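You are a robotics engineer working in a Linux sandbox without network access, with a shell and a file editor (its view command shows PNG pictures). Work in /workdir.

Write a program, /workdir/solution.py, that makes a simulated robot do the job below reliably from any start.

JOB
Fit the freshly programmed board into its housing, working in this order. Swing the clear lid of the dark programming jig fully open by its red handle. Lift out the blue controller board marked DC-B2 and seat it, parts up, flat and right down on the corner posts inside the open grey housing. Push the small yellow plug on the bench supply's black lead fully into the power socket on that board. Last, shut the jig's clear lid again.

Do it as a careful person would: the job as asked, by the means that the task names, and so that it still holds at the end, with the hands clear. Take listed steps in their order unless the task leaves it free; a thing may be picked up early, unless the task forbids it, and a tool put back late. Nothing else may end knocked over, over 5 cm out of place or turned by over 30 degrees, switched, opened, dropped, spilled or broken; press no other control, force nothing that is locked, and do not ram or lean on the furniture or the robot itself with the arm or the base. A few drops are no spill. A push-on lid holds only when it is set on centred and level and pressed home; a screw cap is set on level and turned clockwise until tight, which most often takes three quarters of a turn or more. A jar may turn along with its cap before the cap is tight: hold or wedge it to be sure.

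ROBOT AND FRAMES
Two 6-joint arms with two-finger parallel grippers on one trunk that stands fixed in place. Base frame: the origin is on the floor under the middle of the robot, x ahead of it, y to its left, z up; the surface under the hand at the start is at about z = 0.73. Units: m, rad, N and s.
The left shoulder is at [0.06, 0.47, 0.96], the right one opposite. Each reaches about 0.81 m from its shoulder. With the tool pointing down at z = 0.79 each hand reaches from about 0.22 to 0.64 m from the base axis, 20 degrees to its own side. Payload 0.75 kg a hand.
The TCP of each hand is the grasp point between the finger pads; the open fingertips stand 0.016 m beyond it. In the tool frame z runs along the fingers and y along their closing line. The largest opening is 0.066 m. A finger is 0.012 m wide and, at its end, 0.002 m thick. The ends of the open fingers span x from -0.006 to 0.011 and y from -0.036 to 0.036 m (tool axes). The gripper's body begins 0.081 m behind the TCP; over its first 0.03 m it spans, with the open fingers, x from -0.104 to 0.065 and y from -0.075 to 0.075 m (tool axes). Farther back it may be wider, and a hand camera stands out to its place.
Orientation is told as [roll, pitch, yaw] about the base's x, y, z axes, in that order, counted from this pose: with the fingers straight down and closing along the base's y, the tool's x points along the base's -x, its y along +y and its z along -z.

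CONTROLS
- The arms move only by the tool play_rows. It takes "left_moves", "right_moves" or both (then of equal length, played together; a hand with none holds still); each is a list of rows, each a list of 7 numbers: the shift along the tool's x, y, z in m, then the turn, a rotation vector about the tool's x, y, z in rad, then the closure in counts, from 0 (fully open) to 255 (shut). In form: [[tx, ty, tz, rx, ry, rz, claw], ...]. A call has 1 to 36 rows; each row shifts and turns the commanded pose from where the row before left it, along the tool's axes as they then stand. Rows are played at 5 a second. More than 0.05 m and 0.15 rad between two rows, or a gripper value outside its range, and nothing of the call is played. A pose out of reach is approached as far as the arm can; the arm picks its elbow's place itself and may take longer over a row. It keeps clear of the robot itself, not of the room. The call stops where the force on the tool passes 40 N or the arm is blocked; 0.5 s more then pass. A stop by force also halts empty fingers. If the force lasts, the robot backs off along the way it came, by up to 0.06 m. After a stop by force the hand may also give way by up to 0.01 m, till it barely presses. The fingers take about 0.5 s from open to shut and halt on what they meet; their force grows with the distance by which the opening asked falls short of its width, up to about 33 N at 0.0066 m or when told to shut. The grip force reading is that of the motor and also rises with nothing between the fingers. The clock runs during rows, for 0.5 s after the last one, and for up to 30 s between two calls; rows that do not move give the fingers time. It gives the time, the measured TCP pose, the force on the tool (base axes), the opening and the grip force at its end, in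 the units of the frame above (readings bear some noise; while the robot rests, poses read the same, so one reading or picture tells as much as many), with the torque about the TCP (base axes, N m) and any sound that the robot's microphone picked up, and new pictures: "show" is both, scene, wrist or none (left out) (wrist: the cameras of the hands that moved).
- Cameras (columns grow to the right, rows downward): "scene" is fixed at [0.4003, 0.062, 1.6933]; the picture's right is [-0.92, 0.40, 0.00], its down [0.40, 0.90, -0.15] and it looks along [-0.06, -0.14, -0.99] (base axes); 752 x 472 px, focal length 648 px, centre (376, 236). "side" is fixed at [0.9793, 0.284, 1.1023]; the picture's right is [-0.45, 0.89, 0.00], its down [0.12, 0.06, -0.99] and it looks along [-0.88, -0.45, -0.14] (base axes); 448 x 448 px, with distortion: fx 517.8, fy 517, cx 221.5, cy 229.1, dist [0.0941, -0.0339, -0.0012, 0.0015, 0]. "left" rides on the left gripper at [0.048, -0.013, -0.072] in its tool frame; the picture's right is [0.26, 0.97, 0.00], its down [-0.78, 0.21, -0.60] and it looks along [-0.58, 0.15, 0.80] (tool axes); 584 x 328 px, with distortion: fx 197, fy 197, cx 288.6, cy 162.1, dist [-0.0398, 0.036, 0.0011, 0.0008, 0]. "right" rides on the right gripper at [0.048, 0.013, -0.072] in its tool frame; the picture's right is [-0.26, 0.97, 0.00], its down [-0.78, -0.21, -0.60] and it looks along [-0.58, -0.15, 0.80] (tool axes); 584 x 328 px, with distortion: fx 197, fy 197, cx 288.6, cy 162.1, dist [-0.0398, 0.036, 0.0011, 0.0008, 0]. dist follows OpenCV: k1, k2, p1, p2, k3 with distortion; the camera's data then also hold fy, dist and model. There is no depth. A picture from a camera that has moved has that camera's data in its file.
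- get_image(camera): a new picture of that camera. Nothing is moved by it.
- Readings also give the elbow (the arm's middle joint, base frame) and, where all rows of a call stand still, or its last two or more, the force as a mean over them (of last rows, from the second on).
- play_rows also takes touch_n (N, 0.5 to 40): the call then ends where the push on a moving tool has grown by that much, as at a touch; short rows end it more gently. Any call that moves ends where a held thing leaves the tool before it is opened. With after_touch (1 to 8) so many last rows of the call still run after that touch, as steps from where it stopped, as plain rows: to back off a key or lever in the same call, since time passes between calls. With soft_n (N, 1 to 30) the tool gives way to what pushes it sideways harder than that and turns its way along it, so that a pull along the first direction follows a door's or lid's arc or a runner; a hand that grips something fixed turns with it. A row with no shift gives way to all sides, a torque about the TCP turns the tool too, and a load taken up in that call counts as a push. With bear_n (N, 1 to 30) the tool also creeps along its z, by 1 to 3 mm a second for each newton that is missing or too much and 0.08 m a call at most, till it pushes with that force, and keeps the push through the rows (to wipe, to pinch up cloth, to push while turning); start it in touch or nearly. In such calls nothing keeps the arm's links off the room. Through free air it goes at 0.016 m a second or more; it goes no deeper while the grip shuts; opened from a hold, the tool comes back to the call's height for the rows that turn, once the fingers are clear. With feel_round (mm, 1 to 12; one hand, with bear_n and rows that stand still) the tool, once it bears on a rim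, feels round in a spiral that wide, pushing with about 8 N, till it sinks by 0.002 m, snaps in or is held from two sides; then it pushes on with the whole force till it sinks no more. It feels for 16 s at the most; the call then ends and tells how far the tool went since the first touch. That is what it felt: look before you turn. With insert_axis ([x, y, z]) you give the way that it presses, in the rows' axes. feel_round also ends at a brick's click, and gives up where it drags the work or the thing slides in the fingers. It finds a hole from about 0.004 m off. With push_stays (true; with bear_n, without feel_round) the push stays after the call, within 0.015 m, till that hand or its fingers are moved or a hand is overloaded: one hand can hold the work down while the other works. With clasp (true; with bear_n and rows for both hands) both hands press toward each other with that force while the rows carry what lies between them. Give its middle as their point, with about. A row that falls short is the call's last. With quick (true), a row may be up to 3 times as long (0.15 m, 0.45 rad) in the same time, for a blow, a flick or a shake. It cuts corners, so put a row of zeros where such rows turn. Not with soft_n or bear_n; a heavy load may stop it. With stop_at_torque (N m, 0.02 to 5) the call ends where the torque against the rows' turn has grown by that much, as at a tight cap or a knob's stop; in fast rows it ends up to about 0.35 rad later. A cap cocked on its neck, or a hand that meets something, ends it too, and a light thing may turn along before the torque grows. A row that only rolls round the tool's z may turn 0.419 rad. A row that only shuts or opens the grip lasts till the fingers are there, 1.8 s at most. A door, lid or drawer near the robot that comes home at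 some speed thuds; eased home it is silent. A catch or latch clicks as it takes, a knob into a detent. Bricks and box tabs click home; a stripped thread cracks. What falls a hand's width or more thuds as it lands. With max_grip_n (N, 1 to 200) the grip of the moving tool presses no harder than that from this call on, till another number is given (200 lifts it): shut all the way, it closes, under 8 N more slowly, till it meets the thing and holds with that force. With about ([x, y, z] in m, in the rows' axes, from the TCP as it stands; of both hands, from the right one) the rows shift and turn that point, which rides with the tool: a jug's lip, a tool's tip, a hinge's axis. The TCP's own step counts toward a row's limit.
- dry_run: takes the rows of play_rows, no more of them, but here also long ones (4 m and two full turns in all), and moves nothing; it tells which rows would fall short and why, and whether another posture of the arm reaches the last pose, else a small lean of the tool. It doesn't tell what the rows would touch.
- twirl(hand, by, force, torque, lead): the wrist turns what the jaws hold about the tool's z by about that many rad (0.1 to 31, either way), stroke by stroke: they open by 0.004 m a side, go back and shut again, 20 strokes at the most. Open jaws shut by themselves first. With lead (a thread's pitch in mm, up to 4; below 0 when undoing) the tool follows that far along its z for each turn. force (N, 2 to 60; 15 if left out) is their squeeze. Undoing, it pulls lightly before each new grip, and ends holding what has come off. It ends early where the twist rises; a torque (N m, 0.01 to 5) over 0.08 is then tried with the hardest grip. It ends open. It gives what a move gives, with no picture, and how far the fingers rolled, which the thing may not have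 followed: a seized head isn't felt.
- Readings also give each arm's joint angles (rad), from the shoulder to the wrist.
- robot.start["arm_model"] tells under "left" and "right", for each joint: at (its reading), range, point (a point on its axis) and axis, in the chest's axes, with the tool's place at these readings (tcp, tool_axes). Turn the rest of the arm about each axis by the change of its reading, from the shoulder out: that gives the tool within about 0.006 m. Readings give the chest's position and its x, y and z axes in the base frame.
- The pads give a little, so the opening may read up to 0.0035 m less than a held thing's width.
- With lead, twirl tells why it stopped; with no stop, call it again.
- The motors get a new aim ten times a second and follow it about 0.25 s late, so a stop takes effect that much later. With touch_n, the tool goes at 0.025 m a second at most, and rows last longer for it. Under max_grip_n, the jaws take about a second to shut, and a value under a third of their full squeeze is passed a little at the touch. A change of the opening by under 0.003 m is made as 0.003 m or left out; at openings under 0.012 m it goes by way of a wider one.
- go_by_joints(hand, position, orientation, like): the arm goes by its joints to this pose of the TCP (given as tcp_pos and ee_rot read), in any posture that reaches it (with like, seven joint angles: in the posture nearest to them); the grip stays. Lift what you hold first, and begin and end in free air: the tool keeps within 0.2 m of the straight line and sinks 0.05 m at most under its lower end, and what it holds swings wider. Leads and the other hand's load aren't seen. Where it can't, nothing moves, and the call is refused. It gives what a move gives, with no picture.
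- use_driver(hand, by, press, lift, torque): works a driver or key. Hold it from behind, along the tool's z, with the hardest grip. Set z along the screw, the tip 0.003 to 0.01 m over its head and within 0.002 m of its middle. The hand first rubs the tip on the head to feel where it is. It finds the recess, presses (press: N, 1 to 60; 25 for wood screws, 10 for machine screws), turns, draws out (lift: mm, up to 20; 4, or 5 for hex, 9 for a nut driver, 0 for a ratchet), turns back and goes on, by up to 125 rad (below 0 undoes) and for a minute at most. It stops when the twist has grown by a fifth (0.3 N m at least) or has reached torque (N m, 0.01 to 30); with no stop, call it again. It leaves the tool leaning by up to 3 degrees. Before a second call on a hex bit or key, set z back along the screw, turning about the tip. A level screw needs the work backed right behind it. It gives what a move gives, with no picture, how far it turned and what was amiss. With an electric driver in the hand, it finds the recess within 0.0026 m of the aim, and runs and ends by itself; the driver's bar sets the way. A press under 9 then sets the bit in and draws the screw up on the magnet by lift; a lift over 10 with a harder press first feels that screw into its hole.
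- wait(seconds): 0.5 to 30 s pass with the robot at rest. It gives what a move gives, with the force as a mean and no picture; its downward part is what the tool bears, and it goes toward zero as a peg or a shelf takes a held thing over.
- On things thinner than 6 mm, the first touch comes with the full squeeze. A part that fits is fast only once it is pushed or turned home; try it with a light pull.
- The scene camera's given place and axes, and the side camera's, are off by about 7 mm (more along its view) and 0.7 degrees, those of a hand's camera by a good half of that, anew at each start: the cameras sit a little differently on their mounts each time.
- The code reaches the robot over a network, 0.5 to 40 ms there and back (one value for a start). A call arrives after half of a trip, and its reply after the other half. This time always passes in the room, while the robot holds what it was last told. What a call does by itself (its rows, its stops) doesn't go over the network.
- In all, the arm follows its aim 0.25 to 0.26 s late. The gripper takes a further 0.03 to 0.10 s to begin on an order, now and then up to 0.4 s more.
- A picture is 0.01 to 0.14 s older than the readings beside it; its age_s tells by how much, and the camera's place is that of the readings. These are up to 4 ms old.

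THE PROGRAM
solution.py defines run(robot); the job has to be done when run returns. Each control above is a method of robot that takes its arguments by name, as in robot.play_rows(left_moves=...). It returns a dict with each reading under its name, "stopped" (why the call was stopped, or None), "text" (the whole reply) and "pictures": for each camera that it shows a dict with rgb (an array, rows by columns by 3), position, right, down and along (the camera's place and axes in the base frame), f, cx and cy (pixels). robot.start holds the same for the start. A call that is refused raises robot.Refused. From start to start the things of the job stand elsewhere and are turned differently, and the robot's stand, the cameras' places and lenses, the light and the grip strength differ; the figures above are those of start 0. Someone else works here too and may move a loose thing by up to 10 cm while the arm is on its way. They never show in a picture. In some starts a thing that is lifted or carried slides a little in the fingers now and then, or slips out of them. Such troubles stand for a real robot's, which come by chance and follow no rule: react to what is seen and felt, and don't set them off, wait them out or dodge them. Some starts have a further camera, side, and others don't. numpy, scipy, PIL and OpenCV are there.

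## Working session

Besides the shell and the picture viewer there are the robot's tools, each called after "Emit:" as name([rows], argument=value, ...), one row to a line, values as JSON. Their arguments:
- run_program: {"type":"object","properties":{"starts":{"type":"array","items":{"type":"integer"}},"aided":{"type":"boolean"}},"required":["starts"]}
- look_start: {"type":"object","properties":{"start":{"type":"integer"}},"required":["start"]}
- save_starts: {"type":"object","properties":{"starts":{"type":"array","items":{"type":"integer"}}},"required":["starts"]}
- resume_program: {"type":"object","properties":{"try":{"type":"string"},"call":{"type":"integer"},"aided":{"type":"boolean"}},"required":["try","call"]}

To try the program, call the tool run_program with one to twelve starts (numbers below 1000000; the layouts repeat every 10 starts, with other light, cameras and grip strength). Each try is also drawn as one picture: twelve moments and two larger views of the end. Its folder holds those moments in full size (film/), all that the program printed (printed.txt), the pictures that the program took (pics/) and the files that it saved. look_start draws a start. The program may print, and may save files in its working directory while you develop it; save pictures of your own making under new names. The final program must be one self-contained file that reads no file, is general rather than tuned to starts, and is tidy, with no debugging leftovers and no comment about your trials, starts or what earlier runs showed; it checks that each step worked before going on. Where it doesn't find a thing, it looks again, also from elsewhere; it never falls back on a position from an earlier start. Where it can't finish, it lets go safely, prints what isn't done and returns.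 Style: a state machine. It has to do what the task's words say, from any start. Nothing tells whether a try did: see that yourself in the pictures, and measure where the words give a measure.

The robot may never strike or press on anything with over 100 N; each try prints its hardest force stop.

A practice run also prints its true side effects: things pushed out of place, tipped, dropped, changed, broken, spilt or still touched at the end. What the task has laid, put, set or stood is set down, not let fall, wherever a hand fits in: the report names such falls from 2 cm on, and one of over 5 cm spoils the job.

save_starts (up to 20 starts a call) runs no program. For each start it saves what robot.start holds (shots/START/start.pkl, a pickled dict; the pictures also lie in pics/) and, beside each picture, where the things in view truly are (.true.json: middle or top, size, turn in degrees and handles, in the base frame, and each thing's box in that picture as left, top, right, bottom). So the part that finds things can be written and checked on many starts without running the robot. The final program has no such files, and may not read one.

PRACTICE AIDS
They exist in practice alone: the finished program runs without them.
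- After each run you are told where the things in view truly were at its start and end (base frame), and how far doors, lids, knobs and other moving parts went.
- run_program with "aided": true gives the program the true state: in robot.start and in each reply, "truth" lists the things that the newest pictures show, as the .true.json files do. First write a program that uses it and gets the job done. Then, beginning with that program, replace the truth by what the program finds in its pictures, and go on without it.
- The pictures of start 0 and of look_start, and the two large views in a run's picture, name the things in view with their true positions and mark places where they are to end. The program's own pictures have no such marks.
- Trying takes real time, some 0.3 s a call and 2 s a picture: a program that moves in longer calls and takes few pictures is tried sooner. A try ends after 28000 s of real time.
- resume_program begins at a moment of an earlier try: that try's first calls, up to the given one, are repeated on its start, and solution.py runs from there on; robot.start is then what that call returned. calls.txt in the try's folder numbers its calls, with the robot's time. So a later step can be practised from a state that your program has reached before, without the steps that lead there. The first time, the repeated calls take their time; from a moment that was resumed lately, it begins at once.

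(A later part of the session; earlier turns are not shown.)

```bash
            hand.settle(offset(self.plug_grip(self.plug, *choice), (0, 0, -away)), 0.001 + 0.05 * away)
            if away and not self.sight_plug(hand, hand.view(), 0.02 + away):
                self.withdraw(hand, 0.028)
                return "find_plug"
        self.hand, self.taken = hand, hand.pose
        self.held = inverse(hand.pose) @ self.plug @ level(np.zeros(3), choice[0] * DEG)
        self.held[1, 3] = 0
        hand.grip(0)
        if hand.holds:
            hand.move(shifted(hand.pose, UP * 0.055), 0.01)
        return "aim_plug"

    def watch_plug(self, view):
        """Sees how the plug sits in the fingers now: it can slide along them and tip between them."""
        seen, match = track([view], self.shapes["plug"], self.hand.pose @ self.held,
                            [0.001, 0.001, 0.004, 0.04, 0.08, 0.001], (14, 10, 6, 4, 3, 2))
        if match > 0.4:
            self.held = inverse(self.hand.pose) @ seen
        return match > 0.4

    def sight_socket(self, view, spread):
        seen = self.sight(self.hand, view, "seated board", self.seat(), spread)
        if seen is not None:
            self.housing = shifted(seen, -UP * SEAT)
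        return seen is not None

    def aim_plug(self):
        hand = self.hand

        def over(height, heading):
            return level(carry(self.seat(), SOCKET) - FOOT + UP * height, heading * DEG) @ inverse(self.held)

        if not hand.holds:
            self.withdraw(hand)
            return "find_plug"
        self.watch_plug(hand.view())
        radial = self.radial(hand, carry(self.seat(), SOCKET))
        choice = self.easiest([(0.01 * abs(turned), (radial + turned,)) for turned in range(-90, 91, 10)],
                              lambda heading: self.awkwardness(hand, [over(0, heading), over(0.035, heading)]))
        if choice is None:
            return "give_up"
        self.heading = choice[0]
        spread = self.ROUGH
        for height in (0.035, 0.014, 0.006):
            hand.settle(over(height, self.heading), 0.001 + 0.08 * height)
            if not hand.holds:
                return "aim_plug"
            view = hand.view()
            self.watch_plug(view)
            view.cover(carry(hand.pose @ self.held, self.shapes["plug"].skin))
            if not self.sight_socket(view, spread):
                return "refind_socket"
            spread = self.FINE
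        for _ in range(4):
            hand.settle(over(0.005, self.heading), 0.0008)
            hand.move(over(-0.004, self.heading), 0.002, force=-1.0 * UP)
            view = hand.view()
            if not hand.holds or not self.watch_plug(view):
                break
            view.cover(carry(hand.pose @ self.held, self.shapes["plug"].skin))
            self.sight_socket(view, self.FINE)
            # The foot rests on the socket's top, which tells how far it is from the camera.
            plug, socket = hand.pose @ self.held, carry(self.seat(), SOCKET)
            foot = view.meet(view.pixels(carry(plug, FOOT)), socket[2])
            self.held = inverse(hand.pose) @ shifted(plug, foot - carry(plug, FOOT))
            dbg('touch', (foot - socket) * 1e3, (foot - carry(plug, FOOT)) * 1e3, tilt_of(plug) / DEG)
            if np.linalg.norm(foot - socket) < 0.0015:
                return "push_plug"
            hand.move(shifted(hand.pose, UP * 0.005), 0.003)
        hand.move(shifted(hand.pose, UP * 0.02), 0.005)
        return "aim_plug"

    def refind_socket(self):
        hand, above = self.hand, shifted(self.taken, UP * 0.06)
        hand.move(shifted(hand.pose, UP * max(0, above[2, 3] - hand.place[2])))
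        hand.move(above)
        return "aim_plug" if not hand.holds or self.find_housing("housing") else "give_up"

    def push_plug(self):
        """Pushes harder and harder till the plug snaps in, steering against any drift of the loose housing."""
        hand, touch, steer = self.hand, self.hand.pose, np.zeros(3)
        outward = unit((hand.place - hand.chain.shoulder) * [1, 1, 0])
        hand.heard = ""
        for force in np.arange(4, 27, 2.0):
            steer -= 500 * (hand.place - touch[:3, 3]) * [1, 1, 0]
            unstopped = hand.follow([shifted(touch, -0.001 * UP)] * 2, force * (0.1 * outward - UP) + steer)
            if "snap" in hand.heard or not unstopped or np.linalg.norm(hand.place - touch[:3, 3]) > 0.007:
                break
        hand.relax()
        if "snap" in hand.heard:
            self.withdraw(hand, 0.026)
            return "check_plug"
        hand.move(shifted(hand.pose, UP * 0.02), 0.005)
        return "aim_plug"

    def check_plug(self):
        hand = self.hand
        hand.grip(hand.WIDEST)
        view = hand.view()
        home = level(carry(self.seat(), SOCKET) - FOOT, 0)
        off = self.inspect_board(hand, view)
        seen, match = track([view], self.shapes["plug"], home, [0.004, 0.004, 0.002, 0.1, 0.1, 0.001])
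        dbg('check', None if off is None else off[::2].ravel() * 1e3, match, (seen[:3, 3] - home[:3, 3]) * 1e3, tilt_of(seen) / DEG)
        if match < 0.5 or np.linalg.norm(seen[:3, 3] - home[:3, 3]) > 0.005:
            return "find_plug"
        self.done = 3
        return "shut_lid"

    # The end

    def give_up(self):
        print("Not done:", "; ".join(self.STEPS[self.done:]))
        self.put_back()
        return "finish"

    def finish(self):
        self.park(*self.hands)
        return None


def run(robot):
    Job(robot).run()
P
: > dev/exp.py
python3 - <<'P'
s=open('/workdir/dev/build.sh').read()
import re
s=re.sub(r'states="[^"]*"','states="start survey open_lid check_open find_board take_board seat_board refind_housing put_board_back check_board find_plug take_plug aim_plug refind_socket push_plug check_plug shut_lid check_shut finish give_up"',s)
open('/workdir/dev/build.sh','w').write(s)
s=open('/workdir/dev/tail.py').read()
s=s.replace("state='survey'","state='start'").replace("not in('robot','hands','shapes','last')","not in('robot','hands','shapes','plug_views')")
s=s.replace("    def wrap_(name):","""    _e=job.easiest
    def _ez(c,t):
        t0=time.time(); r=_e(c,t); dbg('   choice',r and [getattr(x,'name',x) for x in r],r and f'{t(*r):.2f}',f'{time.time()-t0:.1f}s'); return r
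    job.easiest=_ez
    def wrap_(name):""")
s=s.replace("dbg('==',name,_S['n']);","dbg('==',name,_S['n'],f'lid {job.lid:.0f}');")
open('/workdir/dev/tail.py','w').write(s)
P
dev/build.sh; python3 -c "
exec(open('dev/ld.py').read())
for s in range(20):
    r=shot(s); p=np.array(truth(s)['supply lead plug']['centre']); V=View(r['pictures']['scene'])
    print(s,*[('*' if np.linalg.norm(x-p)<.03 else '')+f'({x[0]:.2f},{x[1]:.2f})' for x in yellow_spots(V,.75) if np.linalg.norm(x-[.4,-.1,.73])<.45])
"
```

```text
0 *(0.44,-0.17)
1 *(0.45,-0.20)
2 *(0.54,-0.17)
3 *(0.44,-0.26)
4 *(0.42,-0.29)
5 *(0.63,-0.17)
6 *(0.55,-0.23)
7 *(0.55,-0.31)
8 *(0.41,-0.25)
9 *(0.41,-0.25) (0.49,0.14)
10 *(0.45,-0.15)
11 *(0.45,-0.20)
12 *(0.54,-0.18)
13 *(0.44,-0.26)
14 *(0.44,-0.27)
15 *(0.63,-0.17)
16 *(0.55,-0.24)
17 *(0.53,-0.32)
18 *(0.41,-0.24) (0.44,0.13)
19 *(0.41,-0.23)
```

Emit:
run_program(starts=[0], aided=true)

```text
start 0: the program ran to its end; ended at 775 s after 401 calls; force stops 17, the hardest at 52 N; side effects: housing tipped; ctl blue on the floor; housing on the floor; housing was pushed out of place; picture: runs/015_start0/film.png
truly, at the start (base frame, m): programming jig lid middle [0.487, 0.036, 0.843], turned to -0.0 degrees (shut 0.0, open 95.0); controller board middle [0.484, 0.039, 0.823], turned -135.0 degrees; controller housing top [0.375, -0.12, 0.741], turned -135.0 degrees; supply lead plug middle [0.441, -0.17, 0.748], turned -67.0 degrees; programming jig power button middle [0.367, 0.039, 0.758], slid to -0.0 (shut 0.0, open 0.002); firmware dial middle [0.395, 0.078, 0.76], turned to 0.0 degrees (shut 0.0, open 90.0); controller housing middle [0.375, -0.12, 0.746], turned -135.0 degrees; jig test key middle [0.45, 0.121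, 0.75], slid to -0.0 (shut 0.0, open 0.002); programming jig middle [0.491, 0.032, 0.788], turned -135.0 degrees; jig program key middle [0.477, 0.148, 0.75], slid to -0.0 (shut 0.0, open 0.002); housing cover middle [0.12, -0.262, 0.734], turned -135.0 degrees; memory chip middle [0.365, -0.314, 0.734], turned -138.0 degrees; memory chip middle [0.333, -0.346, 0.734], turned -135.0 degrees; memory chip middle [0.301, -0.378, 0.734], turned -132.0 degrees; programming jig cord middle [0.537, -0.094, 0.746]; programming jig plug middle [0.558, -0.163, 0.751], turned -135.0 degrees
truly, at the end (base frame, m): programming jig lid middle [0.57, -0.018, 0.918], turned to 95.0 degrees (shut 0.0, open 95.0); controller board middle [0.29, 0.437, 0.006], turned 109.0 degrees; controller housing top [0.341, 0.293, 0.021], turned 169.0 degrees; supply lead plug middle [0.283, 0.127, 0.71], turned -77.0 degrees; programming jig power button middle [0.39, 0.042, 0.758], slid to -0.0 (shut 0.0, open 0.002); firmware dial middle [0.418, 0.082, 0.76], turned to 0.0 degrees (shut 0.0, open 90.0); jig test key middle [0.472, 0.125, 0.75], slid to -0.0 (shut 0.0, open 0.002); jig program key middle [0.498, 0.153, 0.75], slid to -0.0 (shut 0.0, open 0.002); jig spring pins middle [0.507, 0.043, 0.814], slid to -0.0 (shut 0.0, open 0.001); programming jig middle [0.514, 0.036, 0.788], turned -134.0 degrees; supply lead middle [0.518, -0.034, 0.734]; programming jig cord middle [0.562, -0.09, 0.745]; housing cover middle [0.12, -0.262, 0.734], turned -135.0 degrees
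truly, parts that move: programming jig lid turns from 0 (shut) to 95 (open) degrees: -0 at the start, -0 to 95 on the way, 95 at the end; programming jig power button slides from 0 (shut) to 2 (open) mm: -0 at the start, -0 to -0 on the way, -0 at the end; firmware dial turns from 0 (shut) to 90 (open) degrees: 0 at the start, 0 to 0 on the way, 0 at the end; jig test key slides from 0 (shut) to 2 (open) mm: -0 at the start, -0 to -0 on the way, -0 at the end; jig program key slides from 0 (shut) to 2 (open) mm: -0 at the start, -0 to -0 on the way, -0 at the end; chip erase key slides from 0 (shut) to 2 (open) mm: -0 at the start, -0 to -0 on the way, -0 at the end; chip write key slides from 0 (shut) to 2 (open) mm: -0 at the start, -0 to -0 on the way, -0 at the end; chip socket lever turns from 0 (shut) to 85 (open) degrees: 85 at the start, 85 to 85 on the way, 85 at the end
Not done: plug the supply lead in; shut the jig's lid
start@0 survey@0 open_lid@4 check_open@41 open_lid@44 check_open@81 open_lid@84 check_open@121 open_lid@124 check_open@161 open_lid@164 check_open@182 take_board@186 seat_board@200 check_board@219 find_plug@224 take_plug@226 aim_plug@238 aim_plug@266 aim_plug@296 push_plug@315 aim_plug@329 aim_plug@361 refind_socket@369 give_up@381 finish@397
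```

```bash
cd /workdir; wc -l src/*; cat src/50_job.py
```

```text
   89 src/10_geometry.py
  274 src/20_vision.py
  177 src/30_models.py
  209 src/40_arm.py
  607 src/50_job.py
 1356 total
# ---------------------------------------------------------------- the bench

class Bench:
    """What is known of the things, and the looks and moves that all steps share."""

    # How far a thing may seem off its expected pose: shifts and turns along its own axes.
    AFAR = [0.02, 0.02, 0.008, 0.012, 0.012, 0.1]
    ROUGH = [0.02, 0.02, 0.02, 0.07, 0.07, 0.07]
    FINE = [0.01, 0.01, 0.004, 0.02, 0.02, 0.04]

    def __init__(self, robot):
        self.robot = robot
        self.hands = [Hand(robot, "left"), Hand(robot, "right")]
        self.jig = self.housing = self.board = self.plug = None
        self.lid = 0.0
        self.shapes = {"shut jig": jig_shape(True), "jig": jig_shape(False), "handle": handle_shape(),
                       "loaded jig": jig_shape(False).add(board_shape(), NEST), "plug": PlugShape(),
                       "empty housing": housing_shape(True), "housing": housing_shape(False),
                       "board": board_shape(), "seated board": seated_shape()}

    def crowding(self, T, points, margin=0.006):
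        """How deep these points of the tool come into the bench, the jig or the housing."""
        points = carry(T, points)
        depth = TABLE + margin - points[:, 2].min()
        lid = None if self.jig is None else lid_pose(self.jig, self.lid)
        for frame, boxes in ((self.jig, JIG_SOLIDS), (lid, LID_SOLIDS), (self.housing, WALLS)):
            if frame is not None:
                local, (low, high) = carry(inverse(frame), points)[:, None], np.moveaxis(boxes, 2, 0)
                depth = max(depth, np.minimum(local - low, high - local).min(2).max() + margin)
        return max(depth, 0.0)

    def awkwardness(self, hand, poses, opening=0.026):
        points = np.vstack([GRIPPER_CLOUD, finger_cloud([opening])])
        return hand.chain.strain(poses) + 600 * max(self.crowding(T, points) for T in poses)

    @staticmethod
    def easiest(choices, trouble):
        """The best of (dislike, choice) pairs, with each choice's trouble added to its dislike."""
        best, least = None, 60.0
        for dislike, choice in sorted(choices, key=lambda pair: pair[0]):
            if dislike < least and (total := dislike + trouble(*choice)) < least:
                best, least = choice, total
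        return best

    def travel(self, hand, T):
        """Goes to a pose, straight if that way is free, else over the things."""
        points = np.vstack([GRIPPER_CLOUD, finger_cloud([hand.opening])])
        allowed = max(self.crowding(end, points, 0.025) for end in (hand.pose, T))
        for height in TABLE + np.array([0, 0.16, 0.24, 0.33]):
            path = [hand.pose]
            for stop in [shifted(end, UP * max(0, height - end[2, 3])) for end in (hand.pose, T)] + [T]:
                path += between(path[-1], stop, 0.035, 0.1)
            if max(self.crowding(step, points, 0.025) for step in path) <= allowed + 0.001:
                break
        return hand.follow(path[1:])

    def park(self, *hands):
        for hand in hands:
            side = np.sign(hand.chain.shoulder[1])
            rest = tool([0.31, 0.36 * side, TABLE + 0.34], -25 * side, 0)
            for _ in range(3):
                if np.linalg.norm(hand.place - rest[:3, 3]) > 0.04:
                    self.travel(hand, rest)
            hand.grip(hand.WIDEST)

    def others(self, hand):
        return [other for other in self.hands if other is not hand]

    def withdraw(self, hand, opening=0.026):
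        """Lets go and draws the fingers back along themselves."""
        hand.relax()
        hand.grip(opening)
        back = unit(0.3 * UP - hand.pose[:3, 2])
        hand.follow([shifted(hand.pose, way * back) for way in (0.006, 0.014, 0.024, 0.036, 0.05, 0.07)])

    def overviews(self):
        """Pictures of the bench: the scene camera's first, then those of the empty hands from several places."""
        empty = [hand for hand in self.hands if not hand.holds]
        self.park(*empty)
        yield View(self.robot.get_image(camera="scene")["pictures"]["scene"])
        for hand in empty:
            side = np.sign(hand.chain.shoulder[1])
            for x, y, heading in ((0.27, 0.28, 0), (0.42, 0.25, -10), (0.27, 0.08, 0), (0.42, 0.08, -30)):
                self.travel(hand, tool([x, y * side, TABLE + 0.34], heading * side, 10))
                yield hand.view()
            self.park(hand)

    def look_for(self, name, last, turns, least):
        """Looks over the bench for a thing that stands on it. Returns the view and the pose seen."""
        guess = level([0.45, 0, TABLE], 0) if last is None else last
        for view in self.overviews():
            spread = self.AFAR if view.pose[2, 3] > TABLE + 0.6 else self.ROUGH
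            seen = find(view, self.shapes[name], guess, 0.35, turns, spread, least)
            if seen is not None:
                return view, seen
        return None, None

    def find_jig(self):
        """Finds the jig and the angle of its lid."""
        if self.jig is None:
            view, seen = self.look_for("shut jig", None, np.arange(0, 360, 7.5), 0.44)
        else:
            view, seen = self.look_for("jig", self.jig, np.arange(-45, 46, 7.5), 0.45)
        if seen is None:
            return False
        self.jig = level([*seen[:2, 3], TABLE], yaw_of(seen))
        angles = np.arange(0, LID_OPEN + 6.0)
        best, redness = reddest(view, np.array([carry(lid_pose(seen, a), HANDLE + ARCH) for a in angles]))
        self.lid = 0.0 if angles[best] < 25 else min(angles[best], LID_OPEN)
        return redness > 0.15

    def find_housing(self, name):
        _, seen = self.look_for(name, self.housing, np.arange(0, 180, 7.5), 0.6)
        if seen is not None:
            like = yaw_of(self.jig if self.housing is None else self.housing)
            self.housing = level([*seen[:2, 3], TABLE], like + wrap(2 * (yaw_of(seen) - like)) / 2)
        return seen is not None

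    def sight(self, hand, view, name, known, spread, reach=0.05, least=0.55):
        """Finds a level thing from near by and corrects the hand's pose by it."""
        seen = find(view, self.shapes[name], known, reach, (-14, -7, 0, 7, 14), spread, least)
        return None if seen is None else hand.agree(view, seen, known)


# ---------------------------------------------------------------- the job

class Job(Bench):
    """The state machine: each state is a method that returns the name of the next."""

    STEPS = ["open the jig's lid", "seat the board in the housing", "plug the supply lead in", "shut the jig's lid"]
    MOST_VISITS = 8

    def __init__(self, robot):
        super().__init__(robot)
        self.done, self.visits = 0, Counter()
        self.hand = self.held = self.taken = None
        self.not_plugs, self.plug_views = [], []

    def run(self, state="start"):
        while state:
            self.visits[state] += 1
            if self.visits[state] > self.MOST_VISITS:
                state = "give_up"
            try:
                state = getattr(self, state)()
            except self.robot.Refused:
                state = None if state == "give_up" else "give_up"

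    def start(self):
        for hand in self.hands:
            hand.calibrate(self.robot.start["pictures"][hand.name])
        return "survey"

    def survey(self):
        return "open_lid" if self.find_jig() and self.find_housing("empty housing") else "survey"

    # The lid

    def handle_grip(self, angle, side, lean):
        """The fingers lean along the handle's bar and turn with the lid by half of its angle."""
        place = carry(lid_pose(self.jig, angle), HANDLE - 0.02 * side * EX)
        return tool(place, yaw_of(self.jig) / DEG + 90 * (1 - side), lean, 0.5 * side * angle)

    def sight_handle(self, hand, reach):
        view, known = hand.view(), offset(lid_pose(self.jig, self.lid), HANDLE)
        steps = np.linspace(-reach, reach, 25)
        shifts = grid(steps, steps, [0]) @ view.pose[:3, :3].T
        best, _ = reddest(view, carry(known, ARCH) + shifts[:, None])
        seen, match = track([view], self.shapes["handle"], shifted(known, shifts[best]),
                            [0.01, 0.01, 0.01, 0.015, 0.02, 0.03], (12, 8, 6, 4, 4))
        if match < 0.3:
            return False
        jig = offset(hand.agree(view, seen, known), -HANDLE) @ inverse(lid_pose(np.eye(4), self.lid))
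        self.jig = level([*jig[:2, 3], TABLE], yaw_of(jig))
        return True

    def grip_handle(self):
        """Takes the handle. Returns the hand and its grip at any angle of the lid, or None."""
        choice = self.easiest(
            [(0.04 * abs(lean - 52), (hand, side, lean))
             for hand in self.hands for side in (1, -1) for lean in range(12, 58, 5)],
            lambda hand, side, lean: hand.chain.strain([self.handle_grip(a, side, lean) for a in (0, 45, LID_OPEN)]))
        if choice is None:
            return None
        hand, side, lean = choice
        self.park(*self.others(hand))

        def grip(angle, away=0.0):
            T = self.handle_grip(angle, side, lean)
            return shifted(T, away * unit(lid_pose(self.jig, angle)[:3, 2] - 2 * T[:3, 2]))

        self.travel(hand, grip(self.lid, 0.1))
        hand.grip(0.034)
        for reach, away in ((0.05, 0.05), (0.025, 0.025), (0.012, 0.0)):
            if not self.sight_handle(hand, reach):
                self.withdraw(hand, 0.034)
                return None
            hand.settle(grip(self.lid, away), 0.002 + 0.05 * away, 3)
        hand.grip(0)
        if hand.holds:
            return hand, grip
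        self.withdraw(hand, 0.034)
        return None

    def swing_lid(self, hand, grip, end):
        """Leads the handle along its arc, gently: only the catch gets more force, for the jig stands loose."""
        def bearing():
            _, y, z = carry(inverse(self.jig), hand.place) - HINGE
            return np.arctan2(z, y) / DEG

        zero, way, force = bearing() - self.lid, np.sign(end - LID_OPEN / 2), 2.0
        for _ in range(25):
            caught = way > 0 and self.lid < 3.5
            force = force if caught else 1.0
            goal = self.lid + way * min(2 if caught else 16, max(way * (end - self.lid), 0) + 1)
            angles = np.linspace(self.lid, goal, 2 + int(abs(goal - self.lid) / 2.1))[1:]
            along = unit(grip(goal + way)[:3, 3] - grip(goal)[:3, 3])
            unstopped = hand.follow([grip(angle) for angle in angles], force * along)
            before, self.lid = self.lid, bearing() - zero
            stalled = unstopped and way * (self.lid - before) < 1 and abs(end - self.lid) < 10
            if stalled or way * (self.lid - end) > 0.5 or not hand.holds or force > 18:
                return
            force += 1.2

    def open_lid(self):
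        if held := self.grip_handle():
            self.swing_lid(*held, LID_OPEN + 1)
            self.withdraw(held[0], 0.034)
        return "check_open"

    def check_open(self):
        if not self.find_jig():
            return "check_open"
        if self.lid < LID_OPEN - 4:
            return "open_lid"
        self.done = max(self.done, 1)
        self.board = shifted(self.jig, UP * NEST)
        return "take_board" if self.find_housing("empty housing") else "give_up"

    def shut_lid(self):
        if not self.find_jig():
            return "shut_lid"
        held = self.grip_handle()
        if held is None:
            return "shut_lid"
        hand, grip = held
        self.swing_lid(hand, grip, 0)
        if self.lid < 10:
            for force in (3, 6):
                hand.move(shifted(hand.pose, -0.001 * UP), force=-force * UP)
< truncated lines 279-325 >
...ands for heading in (-90, 0, 90, 180) for lean in range(3, 46, 6) for turned in (0, 1)],
            trouble)
        if choice is None:
            return "give_up"
        hand, heading, lean, turned = choice
        self.park(*self.others(hand))
        self.travel(hand, shifted(offset(self.socket_grip(self.board, heading, lean / 2), (0.03, 0, 0)), UP * 0.08))
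        spread = [0.02, 0.02, 0.02, 0.15, 0.15, 0.1]
        for height in (0.035, 0.014, 0.0, 0.0):
            view = hand.view()
            if height > 0.03 and np.linalg.norm(self.board[:3, 3] - carry(self.jig, UP * NEST)) < 0.02:
                if (jig := self.sight(hand, view, "loaded jig", self.jig, self.ROUGH)) is not None:
                    self.jig, self.board = jig, shifted(jig, UP * NEST)
            seen = find(view, self.shapes["board"], self.board, 0.015 + height, (-10, 0, 10), spread, 0.5)
            if seen is None:
                self.withdraw(hand)
                return "find_board"
            self.board, spread = seen, self.FINE
            hand.grip(0.025)
            hand.settle(shifted(self.socket_grip(self.board, heading, lean), UP * height), 0.0012 + 0.06 * height)
        self.hand, self.taken, self.held = hand, hand.pose, inverse(hand.pose) @ self.board
        self.housing = self.housing @ level(np.zeros(3), np.pi * turned)
        hand.grip(0)
        if hand.holds:
            hand.move(shifted(hand.pose, UP * 0.03), 0.006)
        return "seat_board"

    def watch_board(self, view, name):
        """Sees how the board sits in the fingers now."""
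        expected = self.hand.pose @ self.held
        for spread, reaches in (([0.001] * 3 + [0.03] * 3, (6, 4, 3, 2)),
                                ([0.005] * 3 + [0.2] * 3, (30, 20, 14, 10, 6, 4, 3, 2))):
            seen, match = track([view], self.shapes[name], expected, spread, reaches)
            if match > 0.55:
                self.held = inverse(self.hand.pose) @ seen
                return True
        return False

    def seat_board(self):
        hand = self.hand
        if not hand.holds:
            self.withdraw(hand)
            return "find_board"
        if not self.watch_board(hand.view(), "board"):
            return "put_board_back"
        aside = unit(-hand.pose[:3, 2] * [1, 1, 0] + 0.2 * hand.pose[:3, 0] * [1, 1, 0])
        high = max((hand.pose @ self.held)[2, 3] - TABLE - SEAT, 0.06)
        hand.move(shifted(hand.pose, UP * (TABLE + SEAT + high - (hand.pose @ self.held)[2, 3])))
        hand.move(shifted(self.seat(), UP * high + 0.03 * aside) @ inverse(self.held))
        spread = self.ROUGH
        for height, side in ((0.07, 0.03), (0.045, 0.02), (0.028, 0), (0.011, 0), (0.008, 0)):
            if hand.holds:
                hand.settle(shifted(self.seat(), UP * height + side * aside) @ inverse(self.held),
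                            0.0005 + 0.05 * height)
            if not hand.holds:
                return "seat_board"
            view = hand.view()
            if not self.watch_board(view, "board" if height > 0.02 else "seated board"):
                return "put_board_back"
            view.cover(carry(hand.pose @ self.held, BOARD_CORNERS))
            seen = self.sight(hand, view, "empty housing", self.housing, spread, 0.01 + 0.6 * height,
                              0.65 if height > 0.02 else 0.45)
            if seen is None:
                return "refind_housing"
            self.housing, spread = seen, self.FINE
        hand.settle(shifted(self.seat(), UP * 0.008) @ inverse(self.held), 0.0008)
        hand.move(shifted(self.seat(), -UP * 0.002) @ inverse(self.held), 0.003, force=-0.5 * UP)
        self.withdraw(hand, 0.025)
        return "check_board"

    def refind_housing(self):
        """Holds the board over the place that it came from, where it hides the housing least."""
        hand, above = self.hand, shifted(self.taken, UP * 0.03)
        hand.move(shifted(hand.pose, UP * max(0.03, above[2, 3] - hand.place[2])))
        hand.move(pose(above[:3, :3], [*above[:2, 3], hand.place[2]]))
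        return "seat_board" if not hand.holds or self.find_housing("empty housing") else "put_board_back"

    def put_back(self):
        """Sets what the hand holds down where it was taken from."""
        hand = self.hand
        if hand is not None and hand.holds:
            high = max(self.taken[2, 3] + 0.03, hand.place[2] + 0.03)
            for T in (hand.pose, self.taken):
                hand.move(shifted(T, UP * (high - T[2, 3])))
            hand.settle(shifted(self.taken, UP * 0.012), 0.002)
            hand.move(self.taken, 0.004, force=-0.5 * UP)
        if hand is not None:
            self.withdraw(hand)

    def put_board_back(self):
        self.put_back()
        return "find_board"

    def inspect_board(self, hand, view):
        """Finds housing and board in one picture. Returns how far the board is off its seat, or None."""
        housing = self.sight(hand, view, "housing", self.housing, self.ROUGH)
        if housing is None:
            return None
        self.housing = housing
        board = find(view, self.shapes["seated board"], self.seat(), 0.03, (-10, 0, 10),
                     [0.01, 0.01, 0.006, 0.08, 0.08, 0.1], 0.5)
        if board is None:
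            return None
        self.board = board
        return carry(inverse(self.seat()) @ board, BOARD_CORNERS) - BOARD_CORNERS

    def check_board(self):
        hand, offs = self.hand, []
        heading = yaw_of(hand.pose @ np.diag([-1.0, 1, -1, 1])) / DEG
        for turned in (0, 25):
            self.travel(hand, offset(tool(carry(self.housing, UP * 0.115), heading + turned, 18), (0.035, 0, 0)))
            hand.grip(hand.WIDEST)
            if (off := self.inspect_board(hand, hand.view())) is not None:
                offs.append(off)
        if not offs:
            return "find_board"
        off = np.mean(offs, 0)
        if off[:, 2].max() > 0.003 or abs(off[:, :2]).max() > 0.004:
            return "take_board"
        self.done = max(self.done, 2)
        return "find_plug"

    # The plug

    @staticmethod
    def plug_grip(plug, heading, lean):
        return offset(plug @ tool(np.zeros(3), heading, lean), (-0.002, 0, -0.008))

    def radial(self, hand, place):
        x, y = (place - hand.chain.shoulder)[:2]
        return np.arctan2(y, x) / DEG

    def find_plug(self):
        def possible(spot):
            x, y, _ = carry(inverse(self.jig), spot)
            return (max(abs(x), abs(y)) > 0.112 and np.linalg.norm(spot - self.housing[:3, 3]) < 0.45
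                    and all(np.linalg.norm(spot - other) > 0.02 for other in self.not_plugs))

        for view in self.overviews():
            spots = [spot for spot in yellow_spots(view, TABLE + 0.02) if possible(spot)]
            if spots:
                self.plug = level(min(spots, key=lambda spot: np.linalg.norm(spot - self.housing[:3, 3])), 0)
                self.plug_views = [(view, self.plug)]
                return "take_plug"
        self.not_plugs = []
        return "find_plug"

    def sight_plug(self, hand, view, reach):
        """Finds the standing plug from near by and corrects the hand's height by it."""
        starts = [self.plug] + [level(spot, 0) for spot in yellow_spots(view, self.plug[2, 3] - 0.002)
                                if np.linalg.norm(spot - self.plug[:3, 3]) < reach]
        seen, match = max((track([view], self.shapes["plug"], T, [0.02, 0.02, 0.004, 0.03, 0.03, 0.001],
                                 (10, 6, 4, 3, 2)) for T in starts), key=lambda fit: fit[1])
        if match < 0.6:
            return False
        rise = 0.7 * (TABLE - FOOT[2] - seen[2, 3])
        hand.shift, view.pose = hand.shift + UP * rise, shifted(view.pose, UP * rise)
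        self.plug = level(view.meet(view.pixels(seen[:3, 3] + UP * rise), TABLE - FOOT[2]), 0)
        return True

    def take_plug(self):
        place = self.plug[:3, 3]
        hand = min(self.hands, key=lambda hand: np.linalg.norm(place - hand.chain.shoulder))
        self.park(*self.others(hand))
        self.travel(hand, offset(tool(place + UP * 0.11, self.radial(hand, place), 14), (0.02, 0, 0)))
        view = hand.view()
        if not self.sight_plug(hand, view, 0.13):
            self.not_plugs.append(place)
            return "find_plug"
        views = [(view, self.plug)] + self.plug_views * bool(np.linalg.norm(self.plug[:3, 3] - place) < 0.04)
        maps = [(view, T, clutter(view, carry(T, FOOT))) for view, T in views]
        sweep = finger_cloud([0.014, 0.021, 0.028])

        def dislike(heading, lean):
            """What stands in the fingers' way shows in all views: the lead, above all."""
            points = carry(self.plug_grip(np.eye(4), heading, lean), sweep)
            met = np.min([sample(other, view.pixels(carry(T, points))) for view, T, other in maps], 0)
            return 25 * np.mean(met * (points[:, 2] < 0.04)) + 0.02 * abs(lean - 20) + 0.004 * abs(heading - radial)

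        radial = self.radial(hand, place)
        choice = self.easiest(
            [(dislike(radial + turned, lean), (radial + turned, lean))
             for turned in range(-100, 101, 10) for lean in (12, 20, 28, 36)],
            lambda heading, lean: self.awkwardness(
                hand, [offset(self.plug_grip(self.plug, heading, lean), (0, 0, -away)) for away in (0, 0.06)]))
        if choice is None:
            return "give_up"
        hand.grip(0.028)
        for away in (0.075, 0.045, 0.022, 0.0):
            hand.settle(offset(self.plug_grip(self.plug, *choice), (0, 0, -away)), 0.001 + 0.05 * away)
            if away and not self.sight_plug(hand, hand.view(), 0.02 + away):
                self.withdraw(hand, 0.028)
                return "find_plug"
        self.hand, self.taken = hand, hand.pose
        self.held = inverse(hand.pose) @ self.plug @ level(np.zeros(3), choice[0] * DEG)
        self.held[1, 3] = 0
        hand.grip(0)
        if hand.holds:
            hand.move(shifted(hand.pose, UP * 0.055), 0.01)
        return "aim_plug"

    def watch_plug(self, view):
        """Sees how the plug sits in the fingers now: it can slide along them and tip between them."""
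        seen, match = track([view], self.shapes["plug"], self.hand.pose @ self.held,
                            [0.001, 0.001, 0.004, 0.04, 0.08, 0.001], (14, 10, 6, 4, 3, 2))
        if match > 0.4:
            self.held = inverse(self.hand.pose) @ seen
        return match > 0.4

    def sight_socket(self, view, spread):
        seen = self.sight(self.hand, view, "seated board", self.seat(), spread)
        if seen is not None:
            self.housing = shifted(seen, -UP * SEAT)
        return seen is not None

    def aim_plug(self):
        hand = self.hand

        def over(height, heading):
            return level(carry(self.seat(), SOCKET) - FOOT + UP * height, heading * DEG) @ inverse(self.held)

        if not hand.holds:
            self.withdraw(hand)
            return "find_plug"
        self.watch_plug(hand.view())
        radial = self.radial(hand, carry(self.seat(), SOCKET))
        choice = self.easiest([(0.01 * abs(turned), (radial + turned,)) for turned in range(-90, 91, 10)],
                              lambda heading: self.awkwardness(hand, [over(0, heading), over(0.035, heading)]))
        if choice is None:
            return "give_up"
        self.heading = choice[0]
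        spread = self.ROUGH
        for height in (0.035, 0.014, 0.006):
            hand.settle(over(height, self.heading), 0.001 + 0.08 * height)
            if not hand.holds:
                return "aim_plug"
            view = hand.view()
            self.watch_plug(view)
            view.cover(carry(hand.pose @ self.held, self.shapes["plug"].skin))
            if not self.sight_socket(view, spread):
                return "refind_socket"
            spread = self.FINE
        for _ in range(4):
            hand.settle(over(0.005, self.heading), 0.0008)
            hand.move(over(-0.004, self.heading), 0.002, force=-1.0 * UP)
            view = hand.view()
            if not hand.holds or not self.watch_plug(view):
                break
            view.cover(carry(hand.pose @ self.held, self.shapes["plug"].skin))
            self.sight_socket(view, self.FINE)
            # The foot rests on the socket's top, which tells how far it is from the camera.
            plug, socket = hand.pose @ self.held, carry(self.seat(), SOCKET)
            foot = view.meet(view.pixels(carry(plug, FOOT)), socket[2])
            self.held = inverse(hand.pose) @ shifted(plug, foot - carry(plug, FOOT))
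            dbg('touch', (foot - socket) * 1e3, (foot - carry(plug, FOOT)) * 1e3, tilt_of(plug) / DEG)
            if np.linalg.norm(foot - socket) < 0.0015:
                return "push_plug"
            hand.move(shifted(hand.pose, UP * 0.005), 0.003)
        hand.move(shifted(hand.pose, UP * 0.02), 0.005)
        return "aim_plug"

    def refind_socket(self):
        hand, above = self.hand, shifted(self.taken, UP * 0.06)
        hand.move(shifted(hand.pose, UP * max(0, above[2, 3] - hand.place[2])))
        hand.move(above)
        return "aim_plug" if not hand.holds or self.find_housing("housing") else "give_up"

    def push_plug(self):
        """Pushes harder and harder till the plug snaps in, steering against any drift of the loose housing."""
        hand, touch, steer = self.hand, self.hand.pose, np.zeros(3)
        outward = unit((hand.place - hand.chain.shoulder) * [1, 1, 0])
        hand.heard = ""
        for force in np.arange(4, 27, 2.0):
            steer -= 500 * (hand.place - touch[:3, 3]) * [1, 1, 0]
            unstopped = hand.follow([shifted(touch, -0.001 * UP)] * 2, force * (0.1 * outward - UP) + steer)
            if "snap" in hand.heard or not unstopped or np.linalg.norm(hand.place - touch[:3, 3]) > 0.007:
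                break
        hand.relax()
        if "snap" in hand.heard:
            self.withdraw(hand, 0.026)
            return "check_plug"
        hand.move(shifted(hand.pose, UP * 0.02), 0.005)
        return "aim_plug"

    def check_plug(self):
        hand = self.hand
        hand.grip(hand.WIDEST)
        view = hand.view()
        home = level(carry(self.seat(), SOCKET) - FOOT, 0)
        off = self.inspect_board(hand, view)
        seen, match = track([view], self.shapes["plug"], home, [0.004, 0.004, 0.002, 0.1, 0.1, 0.001])
        dbg('check', None if off is None else off[::2].ravel() * 1e3, match, (seen[:3, 3] - home[:3, 3]) * 1e3, tilt_of(seen) / DEG)
        if match < 0.5 or np.linalg.norm(seen[:3, 3] - home[:3, 3]) > 0.005:
            return "find_plug"
        self.done = 3
        return "shut_lid"

    # The end

    def give_up(self):
        print("Not done:", "; ".join(self.STEPS[self.done:]))
        self.put_back()
        return "finish"

    def finish(self):
        self.park(*self.hands)
        return None


def run(robot):
    Job(robot).run()
```

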